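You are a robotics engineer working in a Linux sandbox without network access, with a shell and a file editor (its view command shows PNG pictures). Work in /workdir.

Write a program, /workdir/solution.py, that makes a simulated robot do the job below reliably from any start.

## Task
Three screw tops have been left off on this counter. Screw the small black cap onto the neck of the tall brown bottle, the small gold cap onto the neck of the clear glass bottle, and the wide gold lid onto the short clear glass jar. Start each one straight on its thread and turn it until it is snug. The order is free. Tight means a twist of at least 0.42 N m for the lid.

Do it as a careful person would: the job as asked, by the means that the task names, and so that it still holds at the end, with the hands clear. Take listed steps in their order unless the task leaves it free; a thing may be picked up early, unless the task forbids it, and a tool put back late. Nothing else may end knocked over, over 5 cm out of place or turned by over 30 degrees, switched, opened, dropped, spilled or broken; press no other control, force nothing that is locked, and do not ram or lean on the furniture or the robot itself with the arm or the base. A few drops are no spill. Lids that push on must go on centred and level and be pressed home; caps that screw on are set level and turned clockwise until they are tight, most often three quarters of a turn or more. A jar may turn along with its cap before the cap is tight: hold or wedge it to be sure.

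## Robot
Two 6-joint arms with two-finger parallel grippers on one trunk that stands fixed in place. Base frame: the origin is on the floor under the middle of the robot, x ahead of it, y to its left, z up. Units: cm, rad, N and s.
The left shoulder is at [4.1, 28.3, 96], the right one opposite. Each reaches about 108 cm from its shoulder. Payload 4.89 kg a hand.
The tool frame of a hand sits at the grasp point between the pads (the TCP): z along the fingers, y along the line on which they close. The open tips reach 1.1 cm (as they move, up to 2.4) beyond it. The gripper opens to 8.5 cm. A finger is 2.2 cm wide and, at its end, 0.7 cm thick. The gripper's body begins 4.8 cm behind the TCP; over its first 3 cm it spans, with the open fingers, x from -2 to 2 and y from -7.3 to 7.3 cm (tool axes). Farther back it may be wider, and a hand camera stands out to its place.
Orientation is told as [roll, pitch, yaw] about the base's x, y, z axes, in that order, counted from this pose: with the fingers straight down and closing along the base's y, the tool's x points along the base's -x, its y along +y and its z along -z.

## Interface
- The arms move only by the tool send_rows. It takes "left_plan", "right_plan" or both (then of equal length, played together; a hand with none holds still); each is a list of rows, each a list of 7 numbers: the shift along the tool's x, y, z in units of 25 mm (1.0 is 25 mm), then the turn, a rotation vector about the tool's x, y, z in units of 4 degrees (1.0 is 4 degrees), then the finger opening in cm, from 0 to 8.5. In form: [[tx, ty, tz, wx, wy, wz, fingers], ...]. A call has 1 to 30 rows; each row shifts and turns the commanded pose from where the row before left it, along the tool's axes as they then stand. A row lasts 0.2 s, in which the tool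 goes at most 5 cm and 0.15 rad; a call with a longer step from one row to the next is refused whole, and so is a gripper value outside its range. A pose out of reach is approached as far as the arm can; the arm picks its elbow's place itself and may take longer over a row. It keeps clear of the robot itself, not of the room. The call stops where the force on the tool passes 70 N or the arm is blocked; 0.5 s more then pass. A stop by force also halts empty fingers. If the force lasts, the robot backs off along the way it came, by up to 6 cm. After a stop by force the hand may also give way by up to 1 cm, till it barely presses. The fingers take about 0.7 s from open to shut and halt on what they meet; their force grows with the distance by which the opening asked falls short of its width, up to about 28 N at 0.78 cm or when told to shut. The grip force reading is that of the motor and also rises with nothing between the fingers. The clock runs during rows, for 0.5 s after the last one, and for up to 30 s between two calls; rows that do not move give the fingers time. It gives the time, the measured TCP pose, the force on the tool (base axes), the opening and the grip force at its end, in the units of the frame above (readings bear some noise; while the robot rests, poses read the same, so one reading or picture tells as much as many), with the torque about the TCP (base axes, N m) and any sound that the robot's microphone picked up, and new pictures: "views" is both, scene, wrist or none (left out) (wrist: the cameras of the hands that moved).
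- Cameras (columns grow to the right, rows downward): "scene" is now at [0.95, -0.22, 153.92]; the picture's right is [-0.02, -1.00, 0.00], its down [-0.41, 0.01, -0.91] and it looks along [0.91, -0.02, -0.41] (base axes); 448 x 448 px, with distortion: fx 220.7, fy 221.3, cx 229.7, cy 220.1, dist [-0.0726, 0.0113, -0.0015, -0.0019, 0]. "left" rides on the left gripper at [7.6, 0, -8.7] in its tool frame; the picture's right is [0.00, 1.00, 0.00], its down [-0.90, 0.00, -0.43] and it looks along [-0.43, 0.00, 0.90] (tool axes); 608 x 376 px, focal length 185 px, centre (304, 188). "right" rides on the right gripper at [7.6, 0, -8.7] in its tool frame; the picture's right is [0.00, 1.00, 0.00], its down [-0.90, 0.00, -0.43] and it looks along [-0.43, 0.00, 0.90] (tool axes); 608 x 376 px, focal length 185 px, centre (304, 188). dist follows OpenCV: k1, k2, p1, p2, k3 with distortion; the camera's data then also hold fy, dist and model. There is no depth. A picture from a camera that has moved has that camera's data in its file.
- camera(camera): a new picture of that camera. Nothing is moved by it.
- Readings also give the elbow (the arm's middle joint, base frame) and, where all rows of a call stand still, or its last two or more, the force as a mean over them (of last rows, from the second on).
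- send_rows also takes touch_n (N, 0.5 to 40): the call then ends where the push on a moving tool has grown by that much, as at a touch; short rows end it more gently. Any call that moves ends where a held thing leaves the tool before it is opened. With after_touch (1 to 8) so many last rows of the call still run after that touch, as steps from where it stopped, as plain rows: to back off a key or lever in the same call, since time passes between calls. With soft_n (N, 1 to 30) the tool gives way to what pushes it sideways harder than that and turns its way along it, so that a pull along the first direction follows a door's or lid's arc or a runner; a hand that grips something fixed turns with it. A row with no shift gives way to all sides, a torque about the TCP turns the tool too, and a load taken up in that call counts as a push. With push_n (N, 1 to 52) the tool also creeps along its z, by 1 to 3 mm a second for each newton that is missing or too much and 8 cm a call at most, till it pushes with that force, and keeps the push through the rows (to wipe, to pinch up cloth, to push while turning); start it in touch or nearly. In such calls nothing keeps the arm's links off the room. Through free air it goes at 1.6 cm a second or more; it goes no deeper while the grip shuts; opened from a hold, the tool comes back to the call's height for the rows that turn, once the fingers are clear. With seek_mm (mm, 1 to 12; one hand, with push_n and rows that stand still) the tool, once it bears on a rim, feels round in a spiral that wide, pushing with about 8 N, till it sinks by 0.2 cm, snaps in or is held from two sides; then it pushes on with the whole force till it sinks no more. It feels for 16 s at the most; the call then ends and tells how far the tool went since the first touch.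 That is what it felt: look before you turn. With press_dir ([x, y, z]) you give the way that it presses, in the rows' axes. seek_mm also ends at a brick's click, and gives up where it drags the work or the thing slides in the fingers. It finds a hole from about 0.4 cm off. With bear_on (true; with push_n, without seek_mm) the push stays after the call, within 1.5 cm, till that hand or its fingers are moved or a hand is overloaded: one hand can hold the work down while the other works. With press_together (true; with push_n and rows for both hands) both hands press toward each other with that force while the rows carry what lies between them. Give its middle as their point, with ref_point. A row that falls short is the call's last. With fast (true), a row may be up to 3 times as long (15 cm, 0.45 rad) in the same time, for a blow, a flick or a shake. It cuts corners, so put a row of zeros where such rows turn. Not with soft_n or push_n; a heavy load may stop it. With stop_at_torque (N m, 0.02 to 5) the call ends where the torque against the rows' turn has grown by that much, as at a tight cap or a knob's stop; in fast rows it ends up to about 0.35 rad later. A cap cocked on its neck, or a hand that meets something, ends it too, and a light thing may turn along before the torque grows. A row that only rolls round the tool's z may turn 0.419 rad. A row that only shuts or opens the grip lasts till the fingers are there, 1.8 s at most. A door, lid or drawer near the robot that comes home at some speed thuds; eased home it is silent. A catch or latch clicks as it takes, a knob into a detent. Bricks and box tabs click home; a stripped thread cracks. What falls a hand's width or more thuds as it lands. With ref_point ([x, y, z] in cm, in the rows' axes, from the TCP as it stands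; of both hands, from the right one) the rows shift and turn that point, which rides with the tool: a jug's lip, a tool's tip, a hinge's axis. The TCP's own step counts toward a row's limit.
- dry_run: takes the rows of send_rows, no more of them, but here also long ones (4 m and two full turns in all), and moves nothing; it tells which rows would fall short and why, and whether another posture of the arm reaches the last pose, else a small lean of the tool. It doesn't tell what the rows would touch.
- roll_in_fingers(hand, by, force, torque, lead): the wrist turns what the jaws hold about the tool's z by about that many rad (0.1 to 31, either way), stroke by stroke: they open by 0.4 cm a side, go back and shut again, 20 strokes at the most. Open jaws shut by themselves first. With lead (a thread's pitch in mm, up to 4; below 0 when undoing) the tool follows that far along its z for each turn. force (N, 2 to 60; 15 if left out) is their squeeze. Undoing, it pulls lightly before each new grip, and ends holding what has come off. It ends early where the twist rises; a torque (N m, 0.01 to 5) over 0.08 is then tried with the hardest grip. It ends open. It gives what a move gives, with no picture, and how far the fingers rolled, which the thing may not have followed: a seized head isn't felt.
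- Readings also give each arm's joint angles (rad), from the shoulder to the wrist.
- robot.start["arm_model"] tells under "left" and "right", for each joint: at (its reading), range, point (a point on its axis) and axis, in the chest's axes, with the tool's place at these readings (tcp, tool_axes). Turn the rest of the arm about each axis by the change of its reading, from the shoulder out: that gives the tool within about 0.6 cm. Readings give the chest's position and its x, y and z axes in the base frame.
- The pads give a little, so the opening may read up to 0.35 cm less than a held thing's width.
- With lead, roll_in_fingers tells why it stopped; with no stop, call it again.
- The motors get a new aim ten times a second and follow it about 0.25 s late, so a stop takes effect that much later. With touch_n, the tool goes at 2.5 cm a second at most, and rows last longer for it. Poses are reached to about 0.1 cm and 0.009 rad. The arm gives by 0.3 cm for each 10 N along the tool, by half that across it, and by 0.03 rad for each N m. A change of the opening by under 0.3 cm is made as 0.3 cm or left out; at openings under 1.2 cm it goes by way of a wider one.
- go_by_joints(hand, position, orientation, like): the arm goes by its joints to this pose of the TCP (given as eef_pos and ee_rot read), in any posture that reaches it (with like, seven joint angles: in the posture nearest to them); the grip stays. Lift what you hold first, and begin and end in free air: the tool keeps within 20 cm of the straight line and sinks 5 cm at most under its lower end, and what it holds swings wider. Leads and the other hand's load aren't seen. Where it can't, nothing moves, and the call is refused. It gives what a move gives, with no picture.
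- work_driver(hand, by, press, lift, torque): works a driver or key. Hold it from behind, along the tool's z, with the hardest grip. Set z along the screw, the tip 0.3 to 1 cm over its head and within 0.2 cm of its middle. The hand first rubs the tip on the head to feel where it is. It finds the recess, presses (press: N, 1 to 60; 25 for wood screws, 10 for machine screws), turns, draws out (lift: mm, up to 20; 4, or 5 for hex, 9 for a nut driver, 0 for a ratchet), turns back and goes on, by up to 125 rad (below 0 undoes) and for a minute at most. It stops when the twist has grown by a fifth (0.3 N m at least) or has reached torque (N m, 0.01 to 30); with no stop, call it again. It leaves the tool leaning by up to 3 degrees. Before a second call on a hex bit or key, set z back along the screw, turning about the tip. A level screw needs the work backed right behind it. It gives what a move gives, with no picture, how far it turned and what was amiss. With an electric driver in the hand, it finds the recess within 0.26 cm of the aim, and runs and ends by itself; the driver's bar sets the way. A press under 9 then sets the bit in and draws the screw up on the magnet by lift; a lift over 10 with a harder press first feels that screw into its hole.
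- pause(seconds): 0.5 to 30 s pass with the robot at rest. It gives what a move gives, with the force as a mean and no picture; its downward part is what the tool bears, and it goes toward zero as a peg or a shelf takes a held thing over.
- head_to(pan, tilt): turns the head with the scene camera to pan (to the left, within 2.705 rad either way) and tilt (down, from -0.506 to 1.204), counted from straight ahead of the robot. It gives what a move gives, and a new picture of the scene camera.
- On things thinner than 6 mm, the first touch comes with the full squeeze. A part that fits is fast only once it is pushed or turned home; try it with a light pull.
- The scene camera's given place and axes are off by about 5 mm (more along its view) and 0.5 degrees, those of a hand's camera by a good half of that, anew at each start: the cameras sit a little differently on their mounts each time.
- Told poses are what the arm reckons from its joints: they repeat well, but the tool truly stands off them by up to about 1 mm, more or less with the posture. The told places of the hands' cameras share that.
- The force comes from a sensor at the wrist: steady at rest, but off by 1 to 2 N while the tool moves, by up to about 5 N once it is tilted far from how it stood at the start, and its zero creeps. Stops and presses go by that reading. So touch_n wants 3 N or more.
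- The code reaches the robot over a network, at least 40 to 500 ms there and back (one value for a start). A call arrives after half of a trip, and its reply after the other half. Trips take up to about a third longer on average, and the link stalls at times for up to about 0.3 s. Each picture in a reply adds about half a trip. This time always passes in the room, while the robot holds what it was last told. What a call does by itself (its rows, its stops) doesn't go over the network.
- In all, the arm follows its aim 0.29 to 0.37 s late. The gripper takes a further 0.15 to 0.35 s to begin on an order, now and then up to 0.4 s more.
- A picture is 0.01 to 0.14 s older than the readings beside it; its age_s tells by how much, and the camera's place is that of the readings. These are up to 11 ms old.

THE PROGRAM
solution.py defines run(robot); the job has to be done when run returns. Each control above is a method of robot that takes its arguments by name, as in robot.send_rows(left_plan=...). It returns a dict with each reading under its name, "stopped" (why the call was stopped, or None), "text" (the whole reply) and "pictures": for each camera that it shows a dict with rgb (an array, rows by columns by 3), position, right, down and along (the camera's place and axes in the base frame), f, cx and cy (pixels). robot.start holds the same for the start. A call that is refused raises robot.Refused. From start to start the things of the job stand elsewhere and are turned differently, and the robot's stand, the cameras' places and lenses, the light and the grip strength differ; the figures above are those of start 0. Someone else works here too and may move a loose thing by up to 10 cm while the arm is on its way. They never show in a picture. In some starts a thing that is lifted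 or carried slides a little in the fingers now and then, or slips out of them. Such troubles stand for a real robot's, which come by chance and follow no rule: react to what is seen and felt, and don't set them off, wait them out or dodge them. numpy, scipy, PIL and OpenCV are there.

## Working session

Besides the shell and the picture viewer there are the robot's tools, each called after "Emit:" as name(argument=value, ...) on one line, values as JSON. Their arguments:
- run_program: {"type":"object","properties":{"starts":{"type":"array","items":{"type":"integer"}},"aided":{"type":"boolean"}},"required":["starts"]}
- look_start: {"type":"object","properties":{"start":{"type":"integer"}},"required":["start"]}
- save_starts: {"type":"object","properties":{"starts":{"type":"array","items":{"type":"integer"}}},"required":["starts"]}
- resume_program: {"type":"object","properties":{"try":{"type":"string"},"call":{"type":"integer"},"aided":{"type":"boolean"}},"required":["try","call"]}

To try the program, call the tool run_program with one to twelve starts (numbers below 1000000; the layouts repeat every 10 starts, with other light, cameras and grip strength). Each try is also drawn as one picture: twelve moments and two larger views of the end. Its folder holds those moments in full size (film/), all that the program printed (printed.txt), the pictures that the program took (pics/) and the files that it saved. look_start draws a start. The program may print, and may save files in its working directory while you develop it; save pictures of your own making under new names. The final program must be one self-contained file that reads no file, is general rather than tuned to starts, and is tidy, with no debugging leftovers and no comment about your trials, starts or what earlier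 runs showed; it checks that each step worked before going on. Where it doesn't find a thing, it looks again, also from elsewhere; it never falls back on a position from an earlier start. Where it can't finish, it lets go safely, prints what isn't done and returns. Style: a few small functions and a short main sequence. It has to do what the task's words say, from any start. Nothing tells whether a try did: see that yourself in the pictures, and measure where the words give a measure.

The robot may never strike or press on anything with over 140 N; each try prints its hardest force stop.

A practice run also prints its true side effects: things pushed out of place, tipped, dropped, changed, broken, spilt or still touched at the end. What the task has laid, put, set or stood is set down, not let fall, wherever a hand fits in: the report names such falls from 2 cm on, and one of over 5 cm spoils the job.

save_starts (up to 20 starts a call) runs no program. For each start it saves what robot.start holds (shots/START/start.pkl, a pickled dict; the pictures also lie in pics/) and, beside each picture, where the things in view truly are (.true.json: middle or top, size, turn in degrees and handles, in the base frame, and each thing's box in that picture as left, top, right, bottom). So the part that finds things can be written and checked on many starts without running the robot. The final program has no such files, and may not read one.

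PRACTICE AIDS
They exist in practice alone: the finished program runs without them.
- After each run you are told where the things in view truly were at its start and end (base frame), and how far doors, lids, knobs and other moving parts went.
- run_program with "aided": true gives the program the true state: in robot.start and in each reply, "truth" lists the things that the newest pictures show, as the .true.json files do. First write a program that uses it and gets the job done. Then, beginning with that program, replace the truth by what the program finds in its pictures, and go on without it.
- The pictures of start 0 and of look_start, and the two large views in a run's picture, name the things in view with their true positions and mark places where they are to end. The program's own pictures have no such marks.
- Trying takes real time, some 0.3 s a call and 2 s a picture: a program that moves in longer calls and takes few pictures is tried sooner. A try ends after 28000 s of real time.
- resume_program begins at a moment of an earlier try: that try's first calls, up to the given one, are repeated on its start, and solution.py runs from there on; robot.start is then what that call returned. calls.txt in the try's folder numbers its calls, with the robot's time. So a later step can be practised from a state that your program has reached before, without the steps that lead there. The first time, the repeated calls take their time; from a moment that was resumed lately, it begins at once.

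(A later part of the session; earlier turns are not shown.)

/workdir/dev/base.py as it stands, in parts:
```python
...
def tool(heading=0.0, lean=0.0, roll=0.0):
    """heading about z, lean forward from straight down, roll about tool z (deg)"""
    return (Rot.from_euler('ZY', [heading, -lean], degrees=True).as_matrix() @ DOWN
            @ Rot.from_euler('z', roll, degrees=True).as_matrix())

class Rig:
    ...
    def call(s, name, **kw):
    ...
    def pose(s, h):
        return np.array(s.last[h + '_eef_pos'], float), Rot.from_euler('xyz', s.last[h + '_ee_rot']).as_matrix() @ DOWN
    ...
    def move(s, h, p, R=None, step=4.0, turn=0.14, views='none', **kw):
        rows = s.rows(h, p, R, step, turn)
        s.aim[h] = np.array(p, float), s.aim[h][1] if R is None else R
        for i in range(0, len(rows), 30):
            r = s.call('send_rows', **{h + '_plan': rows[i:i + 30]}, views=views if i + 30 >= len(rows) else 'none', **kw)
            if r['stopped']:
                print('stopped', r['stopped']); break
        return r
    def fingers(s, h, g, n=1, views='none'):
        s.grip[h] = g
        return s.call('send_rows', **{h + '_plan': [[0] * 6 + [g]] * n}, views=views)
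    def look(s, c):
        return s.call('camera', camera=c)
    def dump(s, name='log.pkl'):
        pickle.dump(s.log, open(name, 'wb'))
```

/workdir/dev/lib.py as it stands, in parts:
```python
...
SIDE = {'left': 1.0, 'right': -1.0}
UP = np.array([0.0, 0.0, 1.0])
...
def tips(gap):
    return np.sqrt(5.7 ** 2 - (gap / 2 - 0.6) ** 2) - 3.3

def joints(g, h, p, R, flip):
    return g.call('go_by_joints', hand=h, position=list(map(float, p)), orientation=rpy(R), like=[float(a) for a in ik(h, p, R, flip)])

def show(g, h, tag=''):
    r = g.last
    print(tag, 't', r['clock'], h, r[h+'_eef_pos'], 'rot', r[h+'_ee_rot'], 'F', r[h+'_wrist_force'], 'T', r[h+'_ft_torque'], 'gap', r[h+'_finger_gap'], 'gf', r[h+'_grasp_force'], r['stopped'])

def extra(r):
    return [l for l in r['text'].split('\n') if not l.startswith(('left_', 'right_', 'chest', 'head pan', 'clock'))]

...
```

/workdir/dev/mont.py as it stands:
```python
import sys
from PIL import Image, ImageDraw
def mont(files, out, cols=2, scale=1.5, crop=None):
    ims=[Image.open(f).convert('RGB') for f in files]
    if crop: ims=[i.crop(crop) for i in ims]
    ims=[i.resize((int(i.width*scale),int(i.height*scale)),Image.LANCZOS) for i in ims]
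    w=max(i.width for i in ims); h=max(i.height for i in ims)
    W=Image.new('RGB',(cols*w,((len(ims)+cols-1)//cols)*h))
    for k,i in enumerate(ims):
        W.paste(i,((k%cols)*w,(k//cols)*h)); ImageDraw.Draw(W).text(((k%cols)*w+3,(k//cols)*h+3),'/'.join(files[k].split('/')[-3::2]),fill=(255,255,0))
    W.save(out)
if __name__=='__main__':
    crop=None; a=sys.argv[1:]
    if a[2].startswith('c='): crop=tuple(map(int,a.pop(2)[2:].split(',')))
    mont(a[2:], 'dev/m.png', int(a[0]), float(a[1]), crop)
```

View /workdir/dev/m.png

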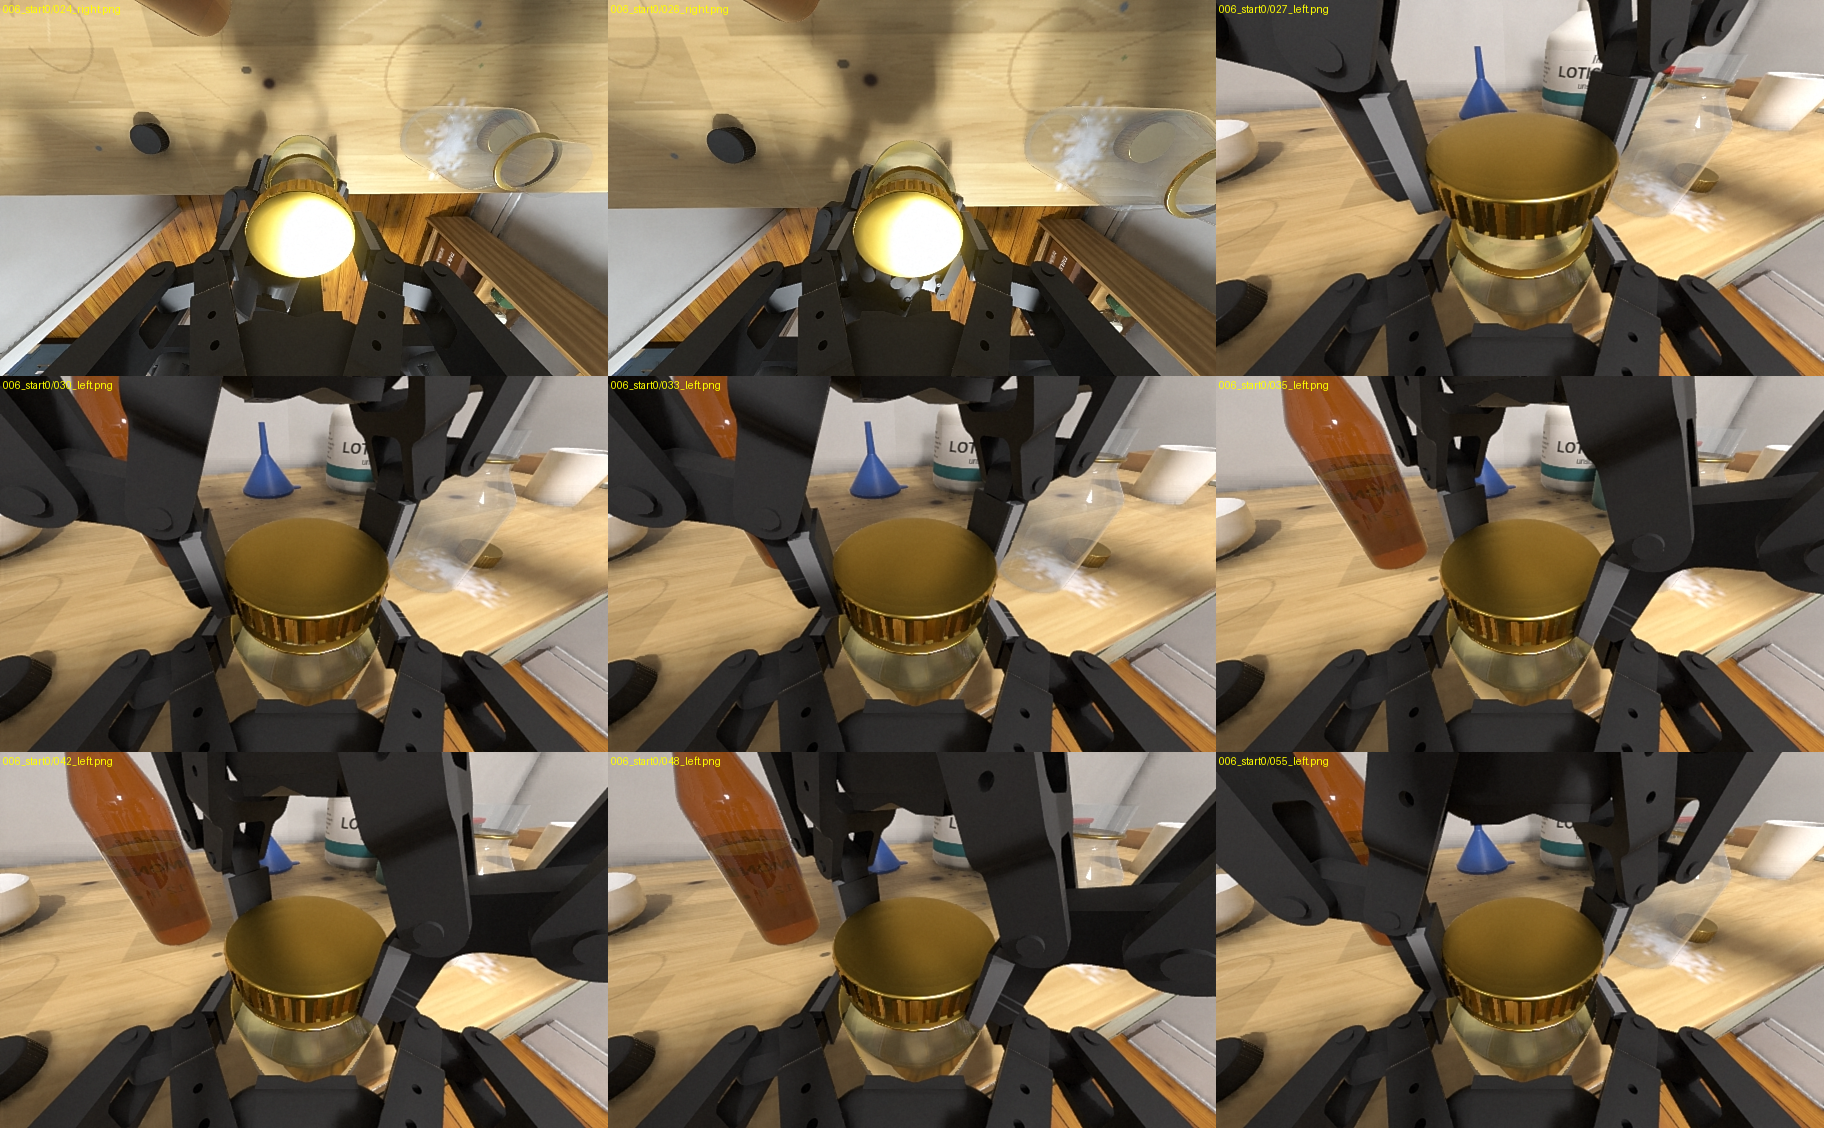

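```bash
cd /workdir; cat >> dev/kin.py <<'EOF'

def state(g, cam, *sizes):
    r = g.look(cam)
    print('   ST', [(t['name'][:5], t['centre'], t['yaw'], t['tilt'], t['foot_top_z']) for t in r['truth'] if t.get('size', [0])[0] in sizes])
EOF
cat dev/base.py dev/kin.py > dev/lib.py
cat > dev/e5.py <<'EOF'

def run(robot):
    g = Rig(robot); g.grip = dict(left=0, right=0)
    jar = np.array([78.35, 0.05, 88.0])
    for i in range(9):
        g.fingers('right', 7.8); g.aim['right'] = g.pose('right')
        g.move('right', jar + [0, 0, 9.1], tool(-20, 0, -200))
        g.fingers('right', 0); show(g, 'right', 'regrip')
        r = g.call('send_rows', right_plan=[[0, 0, 0, 0, 0, 1.0, 0]] * 15, stop_at_torque=0.5, views='none'); show(g, 'right', 'turn'); show(g, 'left'); print(extra(r)); state(g, 'left', 6.8, 8.0)
        if r['stopped']: break
    for i in range(6):
        r = g.call('send_rows', right_plan=[[0, 0, 0, 0, 0, 0.25, 0]] * 2, views='none'); show(g, 'right', 'more'); show(g, 'left'); print(extra(r)); state(g, 'left', 6.8, 8.0)
    g.dump()
EOF
cat dev/lib.py dev/e5.py > solution.py; tail -3 runs/006_start0/calls.txt
```

```text
39 86.3 s send_rows
40 87.6 s send_rows
41 87.9 s camera
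```

Emit:
resume_program(try="006_start0", call=40, aided=true)

```text
start 0: the program ran to its end; ended at 116 s after 22 calls; force stops 0; side effects: salt jar was pushed out of place; salt jar is still touched; salt jar/cap is still touched; picture: runs/007_start0/film.png
truly, at the start (base frame, cm): almond oil bottle middle [94.7, 9.5, 97.4], turned 118.0 degrees; gift bottle middle [82.1, -14.8, 94.4], turned -129.0 degrees; empty salt jar middle [84.3, 29.4, 92.1], turned -104.0 degrees; lid middle [82.0, 18.0, 88.8], turned 0.0 degrees
truly, at the end (base frame, cm): almond oil bottle middle [94.7, 9.5, 97.4], turned 118.0 degrees; gift bottle middle [82.1, -14.8, 94.4], turned -129.0 degrees; empty salt jar middle [78.3, 0.0, 92.2], turned -103.0 degrees; lid middle [78.3, 0.0, 95.9], turned -89.0 degrees; lid middle [82.0, 18.0, 88.8], turned 0.0 degrees; lid middle [82.0, -23.0, 88.8], turned 0.0 degrees; essence drawer middle [94.8, -16.0, 74.6], slid to 0.0 (shut 0.0, open 36.0); mixing cup middle [98.8, -26.0, 92.0], turned 0.0 degrees; funnel middle [116.0, -6.0, 94.2], turned -90.0 degrees; sample dish middle [103.0, 32.0, 90.6], turned 0.0 degrees; lotion keg middle [112.0, -26.0, 97.5], turned -90.0 degrees; lotion keg pump middle [109.8, -26.0, 111.2], slid to -0.0 (shut 0.0, open 2.5); mould drawer middle [93.6, -16.0, 54.9], slid to 0.0 (shut 0.0, open 36.0)
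truly, parts that move: essence drawer slides from 0 (shut) to 360 (open) mm: 0 at the start, 0 to 0 on the way, 0 at the end; lotion keg pump slides from 0 (shut) to 25 (open) mm: -0 at the start, -0 to -0 on the way, -0 at the end; mould drawer slides from 0 (shut) to 360 (open) mm: 0 at the start, 0 to 0 on the way, 0 at the end
one
 t 106.9 left [78.22, 0.06, 92.41] rot [-0.061, 1.334, 2.684] F [-1.4, -1.1, 2.2] T [0.13, 0.22, 0.04] gap 7.85 gf 25.2 None
["right joints allow a turn about the tool's z of: [5.585, -0.524]"]
   ST [('empty', [78.4, 0.0, 92.2], -103.0, 1, [88.0, 96.4]), ('lid', [78.4, 0.0, 96.0], -80.0, 1, [95.1, 96.8])]
more t 108.6 right [78.35, -0.02, 97.15] rot [0.0, -0.002, 2.887] F [0.4, -0.8, -0.1] T [0.1, 0.01, 0.57] gap 6.79 gf 27.6 None
 t 108.6 left [78.23, 0.05, 92.41] rot [-0.061, 1.335, 2.676] F [-1.7, -1.4, 1.8] T [0.13, 0.22, -0.3] gap 7.85 gf 25.0 None
["right joints allow a turn about the tool's z of: [5.411, -0.524]"]
   ST [('empty', [78.4, 0.0, 92.2], -103.0, 1, [88.0, 96.4]), ('lid', [78.4, 0.0, 96.0], -81.0, 1, [95.1, 96.8])]
more t 110.3 right [78.35, -0.02, 97.15] rot [0.0, -0.002, 2.852] F [-0.8, -0.8, 0.5] T [0.06, 0.0, 0.64] gap 6.79 gf 28.3 None
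 t 110.3 left [78.22, 0.05, 92.4] rot [-0.061, 1.335, 2.674] F [-1.0, -1.6, 1.1] T [0.09, 0.19, -0.37] gap 7.85 gf 25.2 None
["right joints allow a turn about the tool's z of: [5.411, -0.524]"]
   ST [('empty', [78.4, 0.0, 92.2], -103.0, 1, [88.0, 96.4]), ('lid', [78.4, -0.1, 96.0], -83.0, 1, [95.1, 96.8])]
more t 112.0 right [78.35, -0.02, 97.15] rot [0.0, -0.002, 2.821] F [0.2, -0.6, -0.2] T [0.09, -0.01, 0.67] gap 6.79 gf 27.6 None
 t 112.0 left [78.22, 0.05, 92.41] rot [-0.063, 1.335, 2.67] F [-1.8, -1.5, 1.5] T [0.09, 0.23, -0.39] gap 7.85 gf 24.8 None
["right joints allow a turn about the tool's z of: [5.411, -0.524]"]
   ST [('empty', [78.4, 0.0, 92.2], -104.0, 1, [88.0, 96.4]), ('lid', [78.4, 0.0, 95.9], -85.0, 1, [95.1, 96.8])]
more t 113.7 right [78.32, 0.02, 97.13] rot [0.003, -0.004, 2.782] F [-0.5, -1.7, 0.9] T [0.03, 0.08, 0.77] gap 6.79 gf 27.9 None
 t 113.7 left [78.19, 0.08, 92.39] rot [-0.047, 1.335, 2.693] F [-0.4, -0.2, 1.5] T [0.12, 0.19, -0.54] gap 7.85 gf 25.4 None
["right joints allow a turn about the tool's z of: [5.411, -0.524]"]
   ST [('empty', [78.4, 0.0, 92.2], -103.0, 1, [88.0, 96.4]), ('lid', [78.3, 0.0, 95.9], -87.0, 1, [95.1, 96.7])]
more t 115.4 right [78.32, 0.01, 97.13] rot [0.004, -0.003, 2.747] F [0.2, -1.8, -0.5] T [0.12, 0.07, 0.76] gap 6.79 gf 27.3 None
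 t 115.4 left [78.18, 0.07, 92.4] rot [-0.047, 1.335, 2.693] F [-1.3, -0.5, 1.8] T [0.17, 0.15, -0.49] gap 7.85 gf 24.9 None
["right joints allow a turn about the tool's z of: [5.411, -0.698]"]
   ST [('empty', [78.3, 0.0, 92.2], -103.0, 1, [88.0, 96.4]), ('lid', [78.3, 0.0, 95.9], -89.0, 1, [95.1, 96.7])]
```

```bash
cd /workdir; R=$(ls -d runs/* | tail -1); cut -c1-200 $R/printed.txt | grep -v 'joints allow.*\]"\]'
```

```text
regrip t 92.8 right [78.4, 0.04, 97.08] rot [0.007, 0.0, 3.136] F [-0.8, -2.6, 0.2] T [-0.1, -0.08, -0.01] gap 6.79 gf 27.6 None
turn t 96.6 right [78.38, 0.02, 97.01] rot [0.009, 0.001, 2.096] F [0.9, -4.0, -0.3] T [0.06, 0.12, 0.18] gap 6.79 gf 27.7 None
 t 96.6 left [78.21, 0.09, 92.39] rot [-0.035, 1.339, 2.726] F [-1.8, 1.6, 1.7] T [-0.02, 0.08, 0.09] gap 7.85 gf 25.6 None
   ST [('empty', [78.4, 0.0, 92.2], -102.0, 0, [88.0, 96.4]), ('lid', [78.4, 0.0, 96.0], -67.0, 0, [95.2, 96.7])]
regrip t 103.3 right [78.34, 0.03, 97.13] rot [0.005, 0.0, -3.14] F [0.1, -2.0, -0.2] T [0.08, 0.04, -0.02] gap 6.79 gf 27.6 None
turn t 105.2 right [78.34, 0.0, 97.15] rot [0.0, -0.002, 2.928] F [-0.7, -1.7, 0.1] T [0.23, -0.05, -0.27] gap 6.79 gf 28.1 stopped in row 4 (right hand): the torque grew by the amount asked; the comm
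 t 105.2 left [78.21, 0.07, 92.41] rot [-0.063, 1.333, 2.699] F [-1.4, -0.3, 1.8] T [0.0, 0.17, 0.56] gap 7.85 gf 25.8 stopped in row 4 (right hand): the torque grew by the amount asked; the commanded
["right joints allow a turn about the tool's z of: [5.585, -0.349]", 'stopped in row 4 (right hand): the torque grew by the amount asked; the commanded pose is now the measured one']
   ST [('empty', [78.4, 0.0, 92.2], -102.0, 1, [88.0, 96.4]), ('lid', [78.4, 0.0, 96.0], -79.0, 1, [95.1, 96.8])]
more t 106.9 right [78.35, -0.02, 97.15] rot [0.0, -0.002, 2.91] F [0.2, -1.1, -0.3] T [0.1, 0.01, 0.22] gap 6.79 gf 27.9 None
 t 106.9 left [78.22, 0.06, 92.41] rot [-0.061, 1.334, 2.684] F [-1.4, -1.1, 2.2] T [0.13, 0.22, 0.04] gap 7.85 gf 25.2 None
   ST [('empty', [78.4, 0.0, 92.2], -103.0, 1, [88.0, 96.4]), ('lid', [78.4, 0.0, 96.0], -80.0, 1, [95.1, 96.8])]
more t 108.6 right [78.35, -0.02, 97.15] rot [0.0, -0.002, 2.887] F [0.4, -0.8, -0.1] T [0.1, 0.01, 0.57] gap 6.79 gf 27.6 None
 t 108.6 left [78.23, 0.05, 92.41] rot [-0.061, 1.335, 2.676] F [-1.7, -1.4, 1.8] T [0.13, 0.22, -0.3] gap 7.85 gf 25.0 None
   ST [('empty', [78.4, 0.0, 92.2], -103.0, 1, [88.0, 96.4]), ('lid', [78.4, 0.0, 96.0], -81.0, 1, [95.1, 96.8])]
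more t 110.3 right [78.35, -0.02, 97.15] rot [0.0, -0.002, 2.852] F [-0.8, -0.8, 0.5] T [0.06, 0.0, 0.64] gap 6.79 gf 28.3 None
 t 110.3 left [78.22, 0.05, 92.4] rot [-0.061, 1.335, 2.674] F [-1.0, -1.6, 1.1] T [0.09, 0.19, -0.37] gap 7.85 gf 25.2 None
   ST [('empty', [78.4, 0.0, 92.2], -103.0, 1, [88.0, 96.4]), ('lid', [78.4, -0.1, 96.0], -83.0, 1, [95.1, 96.8])]
more t 112.0 right [78.35, -0.02, 97.15] rot [0.0, -0.002, 2.821] F [0.2, -0.6, -0.2] T [0.09, -0.01, 0.67] gap 6.79 gf 27.6 None
 t 112.0 left [78.22, 0.05, 92.41] rot [-0.063, 1.335, 2.67] F [-1.8, -1.5, 1.5] T [0.09, 0.23, -0.39] gap 7.85 gf 24.8 None
   ST [('empty', [78.4, 0.0, 92.2], -104.0, 1, [88.0, 96.4]), ('lid', [78.4, 0.0, 95.9], -85.0, 1, [95.1, 96.8])]
more t 113.7 right [78.32, 0.02, 97.13] rot [0.003, -0.004, 2.782] F [-0.5, -1.7, 0.9] T [0.03, 0.08, 0.77] gap 6.79 gf 27.9 None
 t 113.7 left [78.19, 0.08, 92.39] rot [-0.047, 1.335, 2.693] F [-0.4, -0.2, 1.5] T [0.12, 0.19, -0.54] gap 7.85 gf 25.4 None
   ST [('empty', [78.4, 0.0, 92.2], -103.0, 1, [88.0, 96.4]), ('lid', [78.3, 0.0, 95.9], -87.0, 1, [95.1, 96.7])]
more t 115.4 right [78.32, 0.01, 97.13] rot [0.004, -0.003, 2.747] F [0.2, -1.8, -0.5] T [0.12, 0.07, 0.76] gap 6.79 gf 27.3 None
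 t 115.4 left [78.18, 0.07, 92.4] rot [-0.047, 1.335, 2.693] F [-1.3, -0.5, 1.8] T [0.17, 0.15, -0.49] gap 7.85 gf 24.9 None
   ST [('empty', [78.3, 0.0, 92.2], -103.0, 1, [88.0, 96.4]), ('lid', [78.3, 0.0, 95.9], -89.0, 1, [95.1, 96.7])]
```

```bash
cd /workdir; cat > dev/e6.py <<'EOF'

def hd(a): return np.array([np.cos(np.radians(a)), np.sin(np.radians(a)), 0])
def job(g, H, S, ves, spot, cap, dcap, top, psi, gz, sizes, roll0):
    ves, spot, cap = (np.array([*a, 88.0]) for a in (ves, spot, cap))
    R = tool(psi, 84, 180); a = hd(psi)
    grasp = ves + [0, 0, gz]
    pre = grasp - 12 * a
    joints(g, H, [*(grasp - 26 * a)[:2], 116], R, True)
    g.move(H, pre + [0, 0, 12], R); g.move(H, pre, R, views='wrist')
    g.move(H, grasp, R, step=1.5, views='wrist')
    g.fingers(H, 0); show(g, H, 'grip')
    g.move(H, grasp + [0, 0, 2.5], R, step=1); show(g, H, 'lift')
    g.move(H, grasp + spot - ves + [0, 0, 2.5], R, step=2); show(g, H, 'carry')
    g.move(H, grasp + spot - ves + [0, 0, -0.4], R, step=0.3, touch_n=4); show(g, H, 'down')
    g.fingers(H, 8.5); g.move(H, grasp + spot - ves); g.fingers(H, 0); state(g, H, *sizes)
    g.grip[S] = dcap + 2
    g.move(S, [*(cap[:2] - [6, 0]), 115], tool(0, 0))
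    g.move(S, cap + [0, 0, 8], tool(0, 0), views='wrist')
    g.move(S, cap + [0, 0, 0.4 + tips(dcap)], step=1.5)
    g.fingers(S, 0, views='wrist'); show(g, S, 'grip cap')
    g.move(S, cap + [0, 0, 8], views='wrist'); show(g, S, 'lift cap')
    g.move(S, cap + [-5, 0, top + 4]); show(g, S, 'lift cap')
    g.move(S, cap + [-5, 0, top + 4], tool(psi, 0, roll0 / 2))
    g.move(S, spot + [0, 0, top + 4], tool(psi, 0, roll0), views='wrist'); show(g, S, 'above'); state(g, H, *sizes)
    g.move(S, spot + [0, 0, top + 0.5], step=0.2, touch_n=4); show(g, S, 'touch'); state(g, H, *sizes)
    for i in range(12):
        g.fingers(S, dcap + 1); g.aim[S] = g.pose(S)
        g.move(S, spot + [0, 0, top - 0.7 + tips(dcap)], tool(psi, 0, roll0))
        if i == 0: state(g, H, *sizes)
        g.fingers(S, 0)
        r = g.call('send_rows', **{S + '_plan': [[0, 0, 0, 0, 0, 1.0, 0]] * 15}, stop_at_torque=0.2, views='none'); show(g, S, 'turn'); print(extra(r)[1:]); state(g, H, *sizes)
        if r['stopped']: break
    g.fingers(S, dcap + 1); g.aim[S] = g.pose(S)
    g.move(S, spot + [0, 0, top - 0.9 + tips(dcap)], tool(psi, 0, roll0)); g.fingers(S, 0)
    for i in range(14):
        r = g.call('send_rows', **{S + '_plan': [[0, 0, 0, 0, 0, 0.5, 0]] * 2}, views='none'); print('more', r[S + '_ee_rot'][2], r[S + '_ft_torque'], r[H + '_ft_torque'][2], extra(r)[1:], end=''); state(g, H, *sizes)
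    g.fingers(S, dcap + 2); g.aim[S] = g.pose(S)
    g.move(S, spot + [0, 0, top + 4])
    g.move(S, [60, 25 * SIDE[S], 118], tool(psi, 0, roll0 / 2)); g.move(S, [60, 30 * SIDE[S], 118], tool(0, 0))
    g.move(H, grasp + spot - ves + [0, 0, 2.5], R, step=1)
    g.move(H, grasp + [0, 0, 2.5], R, step=2)
    g.move(H, grasp + [0, 0, -0.4], R, step=0.3, touch_n=4)
    g.fingers(H, 8.5); g.move(H, pre); g.move(H, pre + [0, 0, 12]); g.move(H, [60, 30 * SIDE[H], 118])
    joints(g, H, [60, 30 * SIDE[H], 118], tool(0, 0), False)
def run(robot):
    g = Rig(robot)
    g.move('right', [60, -30, 120])
    job(g, 'left', 'right', (82.1, -14.8), (79, -8), (82, -23), 4.0, 12.8, -40, 6.3, (4.0, 6.6), -190)
    job(g, 'right', 'left', (94.7, 9.5), (78, 10), (82, 18), 3.4, 18.8, 30, 9, (3.4, 6.2), 110)
    g.dump()
EOF
cat dev/lib.py dev/e6.py > solution.py
```

```text
(no output)
```

Emit:
run_program(starts=[0], aided=true)

```text
start 0: the program ran to its end; ended at 297 s after 185 calls; force stops 0; side effects: none; picture: runs/008_start0/film.png
truly, at the start (base frame, cm): almond oil bottle middle [94.7, 9.5, 97.4], turned 118.0 degrees; gift bottle middle [82.1, -14.8, 94.4], turned -129.0 degrees; empty salt jar middle [84.3, 29.4, 92.1], turned -104.0 degrees; lid middle [82.0, 18.0, 88.8], turned 0.0 degrees
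truly, at the end (base frame, cm): almond oil bottle middle [95.0, 9.6, 97.4], turned 117.0 degrees; gift bottle middle [82.2, -14.9, 94.4], turned -129.0 degrees; empty salt jar middle [84.3, 29.4, 92.1], turned -104.0 degrees; lid middle [82.2, -14.9, 100.3], turned -120.0 degrees; lid middle [95.0, 9.6, 106.3], turned 7.0 degrees; salt scoop middle [82.0, 52.0, 90.1], turned -90.0 degrees; lid middle [81.0, 3.0, 88.7], turned 0.0 degrees
truly, parts that move: essence drawer slides from 0 (shut) to 360 (open) mm: 0 at the start, 0 to 0 on the way, 0 at the end; lotion keg pump slides from 0 (shut) to 25 (open) mm: -0 at the start, -0 to -0 on the way, -0 at the end; mould drawer slides from 0 (shut) to 360 (open) mm: 0 at the start, 0 to 0 on the way, 0 at the end
 now the measured one']
   ST [('almon', [78.1, 10.2, 97.4], 118.0, 1, [88.0, 106.9]), ('lid', [78.0, 10.2, 106.4], 29.0, 1, [105.6, 107.2])]
more -1.452 [0.0, 0.05, 0.38] -0.63 []   ST [('almon', [78.1, 10.2, 97.4], 117.0, 1, [88.0, 106.9]), ('lid', [78.0, 10.1, 106.4], 25.0, 1, [105.6, 107.2])]
more -1.517 [-0.02, 0.03, 0.5] -0.79 []   ST [('almon', [78.1, 10.2, 97.4], 116.0, 1, [88.0, 106.9]), ('lid', [78.0, 10.1, 106.4], 21.0, 1, [105.6, 107.2])]
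more -1.585 [0.0, -0.1, 0.54] -0.83 []   ST [('almon', [78.1, 10.1, 97.4], 116.0, 1, [88.0, 106.9]), ('lid', [78.0, 10.1, 106.4], 17.0, 1, [105.6, 107.2])]
more -1.653 [0.12, 0.18, 0.66] -0.99 []   ST [('almon', [78.1, 10.2, 97.4], 116.0, 1, [88.0, 106.9]), ('lid', [78.0, 10.1, 106.4], 14.0, 1, [105.6, 107.2])]
more -1.717 [0.03, 0.06, 0.77] -1.02 []   ST [('almon', [78.1, 10.1, 97.4], 116.0, 1, [88.0, 106.9]), ('lid', [78.0, 10.1, 106.4], 10.0, 1, [105.6, 107.2])]
more -1.794 [0.0, 0.18, 0.62] -0.87 []   ST [('almon', [78.1, 10.1, 97.4], 116.0, 1, [88.0, 106.9]), ('lid', [78.0, 10.1, 106.4], 7.0, 1, [105.6, 107.2])]
more -1.862 [0.03, 0.1, 0.78] -1.07 []   ST [('almon', [78.1, 10.1, 97.4], 116.0, 1, [88.0, 106.9]), ('lid', [78.0, 10.1, 106.4], 6.0, 1, [105.6, 107.2])]
more -1.935 [0.04, 0.03, 0.63] -0.91 []   ST [('almon', [78.1, 10.1, 97.4], 116.0, 1, [88.0, 106.9]), ('lid', [78.0, 10.0, 106.4], 6.0, 1, [105.5, 107.2])]
more -2.004 [0.03, 0.03, 0.69] -0.97 []   ST [('almon', [78.2, 10.1, 97.4], 116.0, 1, [88.0, 106.9]), ('lid', [78.0, 10.1, 106.4], 6.0, 1, [105.6, 107.2])]
more -2.073 [-0.05, 0.09, 0.63] -0.88 []   ST [('almon', [78.2, 10.2, 97.4], 116.0, 1, [88.0, 106.9]), ('lid', [78.1, 10.2, 106.4], 6.0, 1, [105.6, 107.2])]
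more -2.139 [-0.03, 0.03, 0.71] -0.99 []   ST [('almon', [78.2, 10.1, 97.4], 116.0, 1, [88.0, 106.9]), ('lid', [78.1, 10.1, 106.4], 6.0, 1, [105.6, 107.2])]
more -2.206 [-0.04, 0.0, 0.87] -1.14 []   ST [('almon', [78.2, 10.1, 97.4], 116.0, 1, [88.0, 106.9]), ('lid', [78.1, 10.1, 106.4], 5.0, 1, [105.6, 107.2])]
more -2.28 [-0.02, 0.03, 0.79] -1.01 []   ST [('almon', [78.2, 10.1, 97.4], 116.0, 0, [88.0, 106.8]), ('lid', [78.1, 10.1, 106.4], 5.0, 0, [105.6, 107.2])]
more -2.342 [0.02, 0.05, 0.83] -1.08 []   ST [('almon', [78.2, 10.2, 97.4], 116.0, 0, [88.0, 106.8]), ('lid', [78.1, 10.2, 106.4], 5.0, 0, [105.6, 107.2])]
stopped stopped in row 10 (right hand): the force on the tool changed by as much as was asked; the commanded pose now lies on the row's line, as far along as the tool got
```

```bash
cd /workdir; R=$(ls -d runs/* | tail -1); cut -c1-230 $R/printed.txt | grep -v '^\[\]' | grep -v '^stopped' | sed 's/stopped in row \([0-9]*\).*/STOP \1/'
```

```text
grip t 14.6 left [82.05, -14.81, 94.29] rot [0.036, 1.463, 2.48] F [-1.7, -1.3, 1.6] T [0.19, 0.14, 0.27] gap 6.53 gf 27.8 None
lift t 16.1 left [82.04, -14.79, 96.74] rot [0.035, 1.463, 2.478] F [-1.8, -1.4, -0.4] T [0.18, 0.1, 0.32] gap 6.53 gf 27.5 None
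carry t 17.7 left [78.95, -8.01, 96.77] rot [0.035, 1.463, 2.477] F [-1.3, -2.0, -0.1] T [0.24, 0.12, 0.31] gap 6.53 gf 27.4 None
down t 20.7 left [78.98, -8.07, 94.29] rot [0.035, 1.463, 2.478] F [-1.1, -1.7, 2.3] T [0.23, 0.18, 0.32] gap 6.53 gf 27.7 STOP 10
   ST [('gift ', [79.1, -8.0, 94.4], -129.0, 0, [88.0, 100.8]), ('lid', [82.0, -23.0, 88.8], 0.0, 0, [88.0, 89.6])]
grip cap t 33.3 right [81.97, -23.0, 90.59] rot [0.0, 0.0, 0.0] F [0.3, -0.4, 0.1] T [0.05, 0.05, 0.01] gap 3.91 gf 28.0 None
lift cap t 34.8 right [81.94, -23.01, 96.02] rot [0.0, 0.0, 0.0] F [-0.3, -0.2, 0.1] T [0.03, -0.04, -0.03] gap 3.91 gf 28.2 None
lift cap t 36.4 right [76.98, -23.05, 104.68] rot [0.0, 0.0, 0.0] F [0.6, 0.1, 0.2] T [-0.02, 0.1, -0.01] gap 3.91 gf 27.9 None
above t 41.9 right [78.95, -8.01, 104.76] rot [0.002, 0.0, 2.616] F [0.2, -0.4, 0.3] T [0.05, 0.03, -0.01] gap 3.91 gf 28.3 None
   ST [('gift ', [79.1, -8.0, 94.4], -129.0, 0, [88.0, 100.8]), ('lid', [78.9, -8.0, 103.4], 150.0, 0, [102.6, 104.2])]
touch t 45.8 right [78.93, -8.05, 102.99] rot [0.002, 0.0, 2.616] F [-0.3, 0.1, 1.0] T [-0.02, -0.04, 0.01] gap 3.91 gf 26.8 STOP 12
   ST [('gift ', [79.1, -8.0, 94.4], -129.0, 0, [88.0, 100.8]), ('lid', [78.9, -8.1, 101.6], 150.0, 0, [100.8, 102.4])]
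   ST [('gift ', [79.1, -8.0, 94.4], -129.0, 0, [88.0, 100.8]), ('lid', [79.1, -8.0, 100.7], 150.0, 0, [99.8, 101.5])]
turn t 55.0 right [79.03, -7.94, 102.23] rot [-0.002, 0.0, 1.575] F [1.0, 0.1, 0.4] T [-0.02, -0.03, 0.02] gap 3.91 gf 27.7 None
   ST [('gift ', [79.0, -8.1, 94.4], -129.0, 0, [88.0, 100.8]), ('lid', [79.1, -8.0, 100.6], 90.0, 0, [99.8, 101.4])]
turn t 65.9 right [79.0, -8.02, 102.32] rot [-0.002, -0.002, 1.572] F [3.3, 1.7, 0.1] T [0.11, -0.16, 0.01] gap 3.91 gf 27.8 None
   ST [('gift ', [79.0, -8.1, 94.4], -129.0, 0, [88.0, 100.8]), ('lid', [79.0, -8.1, 100.6], 30.0, 0, [99.7, 101.4])]
turn t 76.6 right [79.05, -7.96, 102.27] rot [0.0, -0.002, 1.567] F [1.3, 2.5, -0.1] T [0.13, -0.19, 0.03] gap 3.96 gf 27.4 None
   ST [('gift ', [79.0, -8.1, 94.4], -129.0, 0, [88.0, 100.8]), ('lid', [79.0, -8.1, 100.5], -30.0, 0, [99.6, 101.3])]
turn t 87.3 right [79.02, -7.92, 102.32] rot [0.0, 0.002, 1.573] F [1.1, -0.5, 0.1] T [0.08, -0.07, 0.05] gap 3.91 gf 27.2 None
   ST [('gift ', [79.0, -8.0, 94.4], -129.0, 0, [88.0, 100.8]), ('lid', [79.0, -8.0, 100.4], -90.0, 0, [99.6, 101.2])]
turn t 95.1 right [79.01, -7.99, 102.36] rot [-0.004, 0.0, 2.437] F [0.2, 0.1, -0.3] T [0.11, -0.08, -0.28] gap 3.91 gf 28.0 STOP 4
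['STOP 4
   ST [('gift ', [79.1, -8.1, 94.4], -129.0, 0, [88.0, 100.8]), ('lid', [79.1, -8.1, 100.4], -100.0, 0, [99.6, 101.2])]
more 2.557 [0.15, 0.06, 0.33] -0.02 []   ST [('gift ', [79.0, -8.1, 94.4], -130.0, 0, [88.0, 100.8]), ('lid', [79.0, -8.1, 100.4], -104.0, 0, [99.6, 101.2])]
more 2.487 [0.09, -0.02, 0.45] -0.16 []   ST [('gift ', [79.0, -8.1, 94.4], -130.0, 0, [88.0, 100.8]), ('lid', [79.0, -8.1, 100.4], -108.0, 0, [99.6, 101.2])]
more 2.421 [0.07, 0.0, 0.55] -0.25 []   ST [('gift ', [79.0, -8.1, 94.4], -130.0, 0, [88.0, 100.8]), ('lid', [79.0, -8.1, 100.4], -111.0, 0, [99.6, 101.2])]
more 2.358 [0.09, 0.02, 0.64] -0.34 []   ST [('gift ', [79.0, -8.1, 94.4], -130.0, 0, [88.0, 100.8]), ('lid', [79.0, -8.1, 100.4], -115.0, 0, [99.6, 101.2])]
more 2.286 [0.06, 0.03, 0.65] -0.36 []   ST [('gift ', [79.0, -8.1, 94.4], -130.0, 0, [88.0, 100.8]), ('lid', [79.0, -8.1, 100.4], -119.0, 0, [99.6, 101.2])]
more 2.218 [0.09, 0.04, 0.72] -0.45 []   ST [('gift ', [79.0, -8.1, 94.4], -131.0, 0, [88.0, 100.8]), ('lid', [79.0, -8.1, 100.4], -122.0, 0, [99.5, 101.2])]
more 2.147 [0.07, -0.02, 0.66] -0.39 []   ST [('gift ', [79.0, -8.1, 94.4], -130.0, 0, [88.0, 100.8]), ('lid', [79.0, -8.1, 100.4], -122.0, 0, [99.5, 101.2])]
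more 2.077 [0.06, -0.01, 0.58] -0.32 []   ST [('gift ', [79.0, -8.0, 94.4], -130.0, 0, [88.0, 100.8]), ('lid', [79.0, -8.0, 100.4], -122.0, 0, [99.5, 101.2])]
more 2.004 [0.13, 0.02, 0.52] -0.25 []   ST [('gift ', [79.0, -8.1, 94.4], -130.0, 0, [88.0, 100.8]), ('lid', [79.0, -8.1, 100.4], -121.0, 0, [99.5, 101.2])]
more 1.933 [0.09, 0.07, 0.61] -0.35 []   ST [('gift ', [79.0, -8.1, 94.4], -130.0, 0, [88.0, 100.8]), ('lid', [79.0, -8.1, 100.4], -122.0, 0, [99.5, 101.2])]
more 1.868 [0.05, -0.02, 0.74] -0.49 []   ST [('gift ', [79.0, -8.1, 94.4], -131.0, 0, [88.0, 100.8]), ('lid', [79.0, -8.1, 100.4], -122.0, 0, [99.5, 101.2])]
more 1.801 [0.07, 0.01, 0.76] -0.51 []   ST [('gift ', [79.0, -8.1, 94.4], -131.0, 0, [88.0, 100.8]), ('lid', [79.0, -8.1, 100.4], -122.0, 0, [99.5, 101.2])]
more 1.731 [0.08, -0.03, 0.75] -0.47 []   ST [('gift ', [79.0, -8.1, 94.4], -131.0, 0, [88.0, 100.8]), ('lid', [79.0, -8.1, 100.4], -122.0, 0, [99.5, 101.2])]
more 1.658 [0.12, 0.04, 0.64] -0.42 []   ST [('gift ', [79.0, -8.1, 94.4], -131.0, 0, [88.0, 100.8]), ('lid', [79.0, -8.1, 100.4], -122.0, 0, [99.5, 101.2])]
grip t 161.3 right [94.66, 9.46, 96.97] rot [0.047, 1.465, -2.569] F [1.2, 1.8, -2.3] T [0.14, -0.4, -0.23] gap 6.12 gf 26.4 None
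lift t 162.8 right [94.67, 9.44, 99.58] rot [0.042, 1.464, -2.574] F [2.0, 2.6, -0.3] T [0.12, -0.33, -0.25] gap 6.12 gf 27.3 None
carry t 165.5 right [78.05, 9.94, 99.59] rot [0.091, 1.471, -2.525] F [4.6, 2.0, 2.3] T [0.09, -0.55, -0.14] gap 6.12 gf 27.4 None
down t 166.8 right [78.01, 9.93, 99.58] rot [0.072, 1.466, -2.547] F [1.9, 2.2, -1.0] T [0.13, -0.35, -0.2] gap 6.12 gf 26.9 STOP 3
   ST [('almon', [78.2, 10.2, 97.4], 118.0, 0, [88.0, 106.8]), ('lid', [82.0, 18.0, 88.8], 0.0, 0, [88.0, 89.6])]
grip cap t 180.7 left [81.99, 18.02, 90.78] rot [-0.005, 0.008, 0.009] F [3.7, 1.0, 2.8] T [-0.2, 0.3, 0.21] gap 3.31 gf 27.9 None
lift cap t 182.1 left [81.95, 18.0, 95.98] rot [0.0, 0.002, -0.002] F [0.3, 0.2, -0.4] T [-0.02, 0.05, 0.01] gap 3.31 gf 27.4 None
lift cap t 184.0 left [76.98, 18.0, 110.75] rot [0.0, 0.002, 0.0] F [0.3, 0.6, -0.6] T [-0.09, 0.03, 0.01] gap 3.31 gf 27.6 None
above t 188.2 left [77.92, 9.95, 110.8] rot [0.0, 0.0, -1.398] F [0.1, 0.1, -0.1] T [0.0, 0.03, -0.01] gap 3.31 gf 28.3 None
   ST [('almon', [78.1, 10.2, 97.5], 118.0, 2, [88.0, 106.9]), ('lid', [77.9, 10.0, 108.8], -80.0, 1, [108.0, 109.7])]
touch t 191.3 left [77.92, 10.01, 109.67] rot [0.0, 0.0, -1.398] F [0.5, 0.3, 0.7] T [-0.03, 0.05, 0.03] gap 3.31 gf 27.8 STOP 9
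   ST [('almon', [78.2, 10.2, 97.5], 118.0, 1, [88.0, 106.9]), ('lid', [77.9, 10.0, 107.7], -80.0, 1, [106.9, 108.5])]
   ST [('almon', [78.2, 10.2, 97.5], 118.0, 1, [88.0, 106.9]), ('lid', [77.9, 10.1, 106.7], -82.0, 1, [105.9, 107.5])]
turn t 200.9 left [78.04, 10.04, 108.29] rot [-0.003, 0.004, -2.443] F [-3.1, 0.9, -0.4] T [-0.04, -0.01, 0.05] gap 3.31 gf 27.8 None
   ST [('almon', [78.2, 10.2, 97.4], 118.0, 1, [88.0, 106.9]), ('lid', [78.1, 10.1, 106.6], -141.0, 1, [105.8, 107.4])]
turn t 210.7 left [77.97, 10.01, 108.3] rot [-0.009, 0.0, -2.447] F [-2.9, 1.9, -0.2] T [0.29, 0.22, 0.02] gap 3.36 gf 28.1 None
   ST [('almon', [78.2, 10.1, 97.4], 118.0, 1, [88.0, 106.9]), ('lid', [78.1, 10.1, 106.5], 158.0, 1, [105.7, 107.4])]
turn t 221.3 left [77.93, 10.09, 108.34] rot [-0.005, 0.0, -2.437] F [-0.2, 1.5, -0.1] T [0.33, 0.05, 0.05] gap 3.36 gf 27.9 None
   ST [('almon', [78.2, 10.2, 97.4], 118.0, 1, [88.0, 106.9]), ('lid', [78.0, 10.2, 106.5], 98.0, 1, [105.6, 107.3])]
turn t 232.2 left [77.98, 10.04, 108.35] rot [0.002, 0.0, -2.45] F [0.4, 0.4, -0.6] T [-0.15, -0.24, 0.0] gap 3.31 gf 28.0 None
   ST [('almon', [78.1, 10.2, 97.5], 118.0, 1, [88.0, 106.9]), ('lid', [78.1, 10.1, 106.5], 39.0, 1, [105.6, 107.3])]
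turn t 241.2 left [78.03, 10.04, 108.42] rot [0.0, 0.004, -1.571] F [0.1, 0.8, 0.4] T [-0.02, 0.08, -0.29] gap 3.36 gf 28.1 STOP 4
['STOP 4
   ST [('almon', [78.1, 10.2, 97.4], 118.0, 1, [88.0, 106.9]), ('lid', [78.0, 10.2, 106.4], 29.0, 1, [105.6, 107.2])]
more -1.452 [0.0, 0.05, 0.38] -0.63 []   ST [('almon', [78.1, 10.2, 97.4], 117.0, 1, [88.0, 106.9]), ('lid', [78.0, 10.1, 106.4], 25.0, 1, [105.6, 107.2])]
more -1.517 [-0.02, 0.03, 0.5] -0.79 []   ST [('almon', [78.1, 10.2, 97.4], 116.0, 1, [88.0, 106.9]), ('lid', [78.0, 10.1, 106.4], 21.0, 1, [105.6, 107.2])]
more -1.585 [0.0, -0.1, 0.54] -0.83 []   ST [('almon', [78.1, 10.1, 97.4], 116.0, 1, [88.0, 106.9]), ('lid', [78.0, 10.1, 106.4], 17.0, 1, [105.6, 107.2])]
more -1.653 [0.12, 0.18, 0.66] -0.99 []   ST [('almon', [78.1, 10.2, 97.4], 116.0, 1, [88.0, 106.9]), ('lid', [78.0, 10.1, 106.4], 14.0, 1, [105.6, 107.2])]
more -1.717 [0.03, 0.06, 0.77] -1.02 []   ST [('almon', [78.1, 10.1, 97.4], 116.0, 1, [88.0, 106.9]), ('lid', [78.0, 10.1, 106.4], 10.0, 1, [105.6, 107.2])]
more -1.794 [0.0, 0.18, 0.62] -0.87 []   ST [('almon', [78.1, 10.1, 97.4], 116.0, 1, [88.0, 106.9]), ('lid', [78.0, 10.1, 106.4], 7.0, 1, [105.6, 107.2])]
more -1.862 [0.03, 0.1, 0.78] -1.07 []   ST [('almon', [78.1, 10.1, 97.4], 116.0, 1, [88.0, 106.9]), ('lid', [78.0, 10.1, 106.4], 6.0, 1, [105.6, 107.2])]
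more -1.935 [0.04, 0.03, 0.63] -0.91 []   ST [('almon', [78.1, 10.1, 97.4], 116.0, 1, [88.0, 106.9]), ('lid', [78.0, 10.0, 106.4], 6.0, 1, [105.5, 107.2])]
more -2.004 [0.03, 0.03, 0.69] -0.97 []   ST [('almon', [78.2, 10.1, 97.4], 116.0, 1, [88.0, 106.9]), ('lid', [78.0, 10.1, 106.4], 6.0, 1, [105.6, 107.2])]
more -2.073 [-0.05, 0.09, 0.63] -0.88 []   ST [('almon', [78.2, 10.2, 97.4], 116.0, 1, [88.0, 106.9]), ('lid', [78.1, 10.2, 106.4], 6.0, 1, [105.6, 107.2])]
more -2.139 [-0.03, 0.03, 0.71] -0.99 []   ST [('almon', [78.2, 10.1, 97.4], 116.0, 1, [88.0, 106.9]), ('lid', [78.1, 10.1, 106.4], 6.0, 1, [105.6, 107.2])]
more -2.206 [-0.04, 0.0, 0.87] -1.14 []   ST [('almon', [78.2, 10.1, 97.4], 116.0, 1, [88.0, 106.9]), ('lid', [78.1, 10.1, 106.4], 5.0, 1, [105.6, 107.2])]
more -2.28 [-0.02, 0.03, 0.79] -1.01 []   ST [('almon', [78.2, 10.1, 97.4], 116.0, 0, [88.0, 106.8]), ('lid', [78.1, 10.1, 106.4], 5.0, 0, [105.6, 107.2])]
more -2.342 [0.02, 0.05, 0.83] -1.08 []   ST [('almon', [78.2, 10.2, 97.4], 116.0, 0, [88.0, 106.8]), ('lid', [78.1, 10.2, 106.4], 5.0, 0, [105.6, 107.2])]
```

```bash
cd /workdir
cat > dev/e7.py <<'EOF'

def run(robot):
    g = Rig(robot)
    g.move('right', [62, -40, 122], tool(0, 25))
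    g.move('left', [71, 38, 118], tool(0, 25), views='wrist')
    g.move('left', [71, 13, 118], tool(0, 25), views='wrist')
    g.move('left', [80, 26, 122], tool(-15, 20), views='wrist')
    g.move('left', [62, 40, 122], tool(0, 25))
    g.move('right', [71, -38, 118], tool(0, 25), views='wrist')
    g.move('right', [71, -13, 118], tool(0, 25), views='wrist')
    g.move('right', [80, -26, 122], tool(15, 20), views='wrist')
    g.dump()
EOF
cat dev/lib.py dev/e7.py > solution.py
```

```text
(no output)
```

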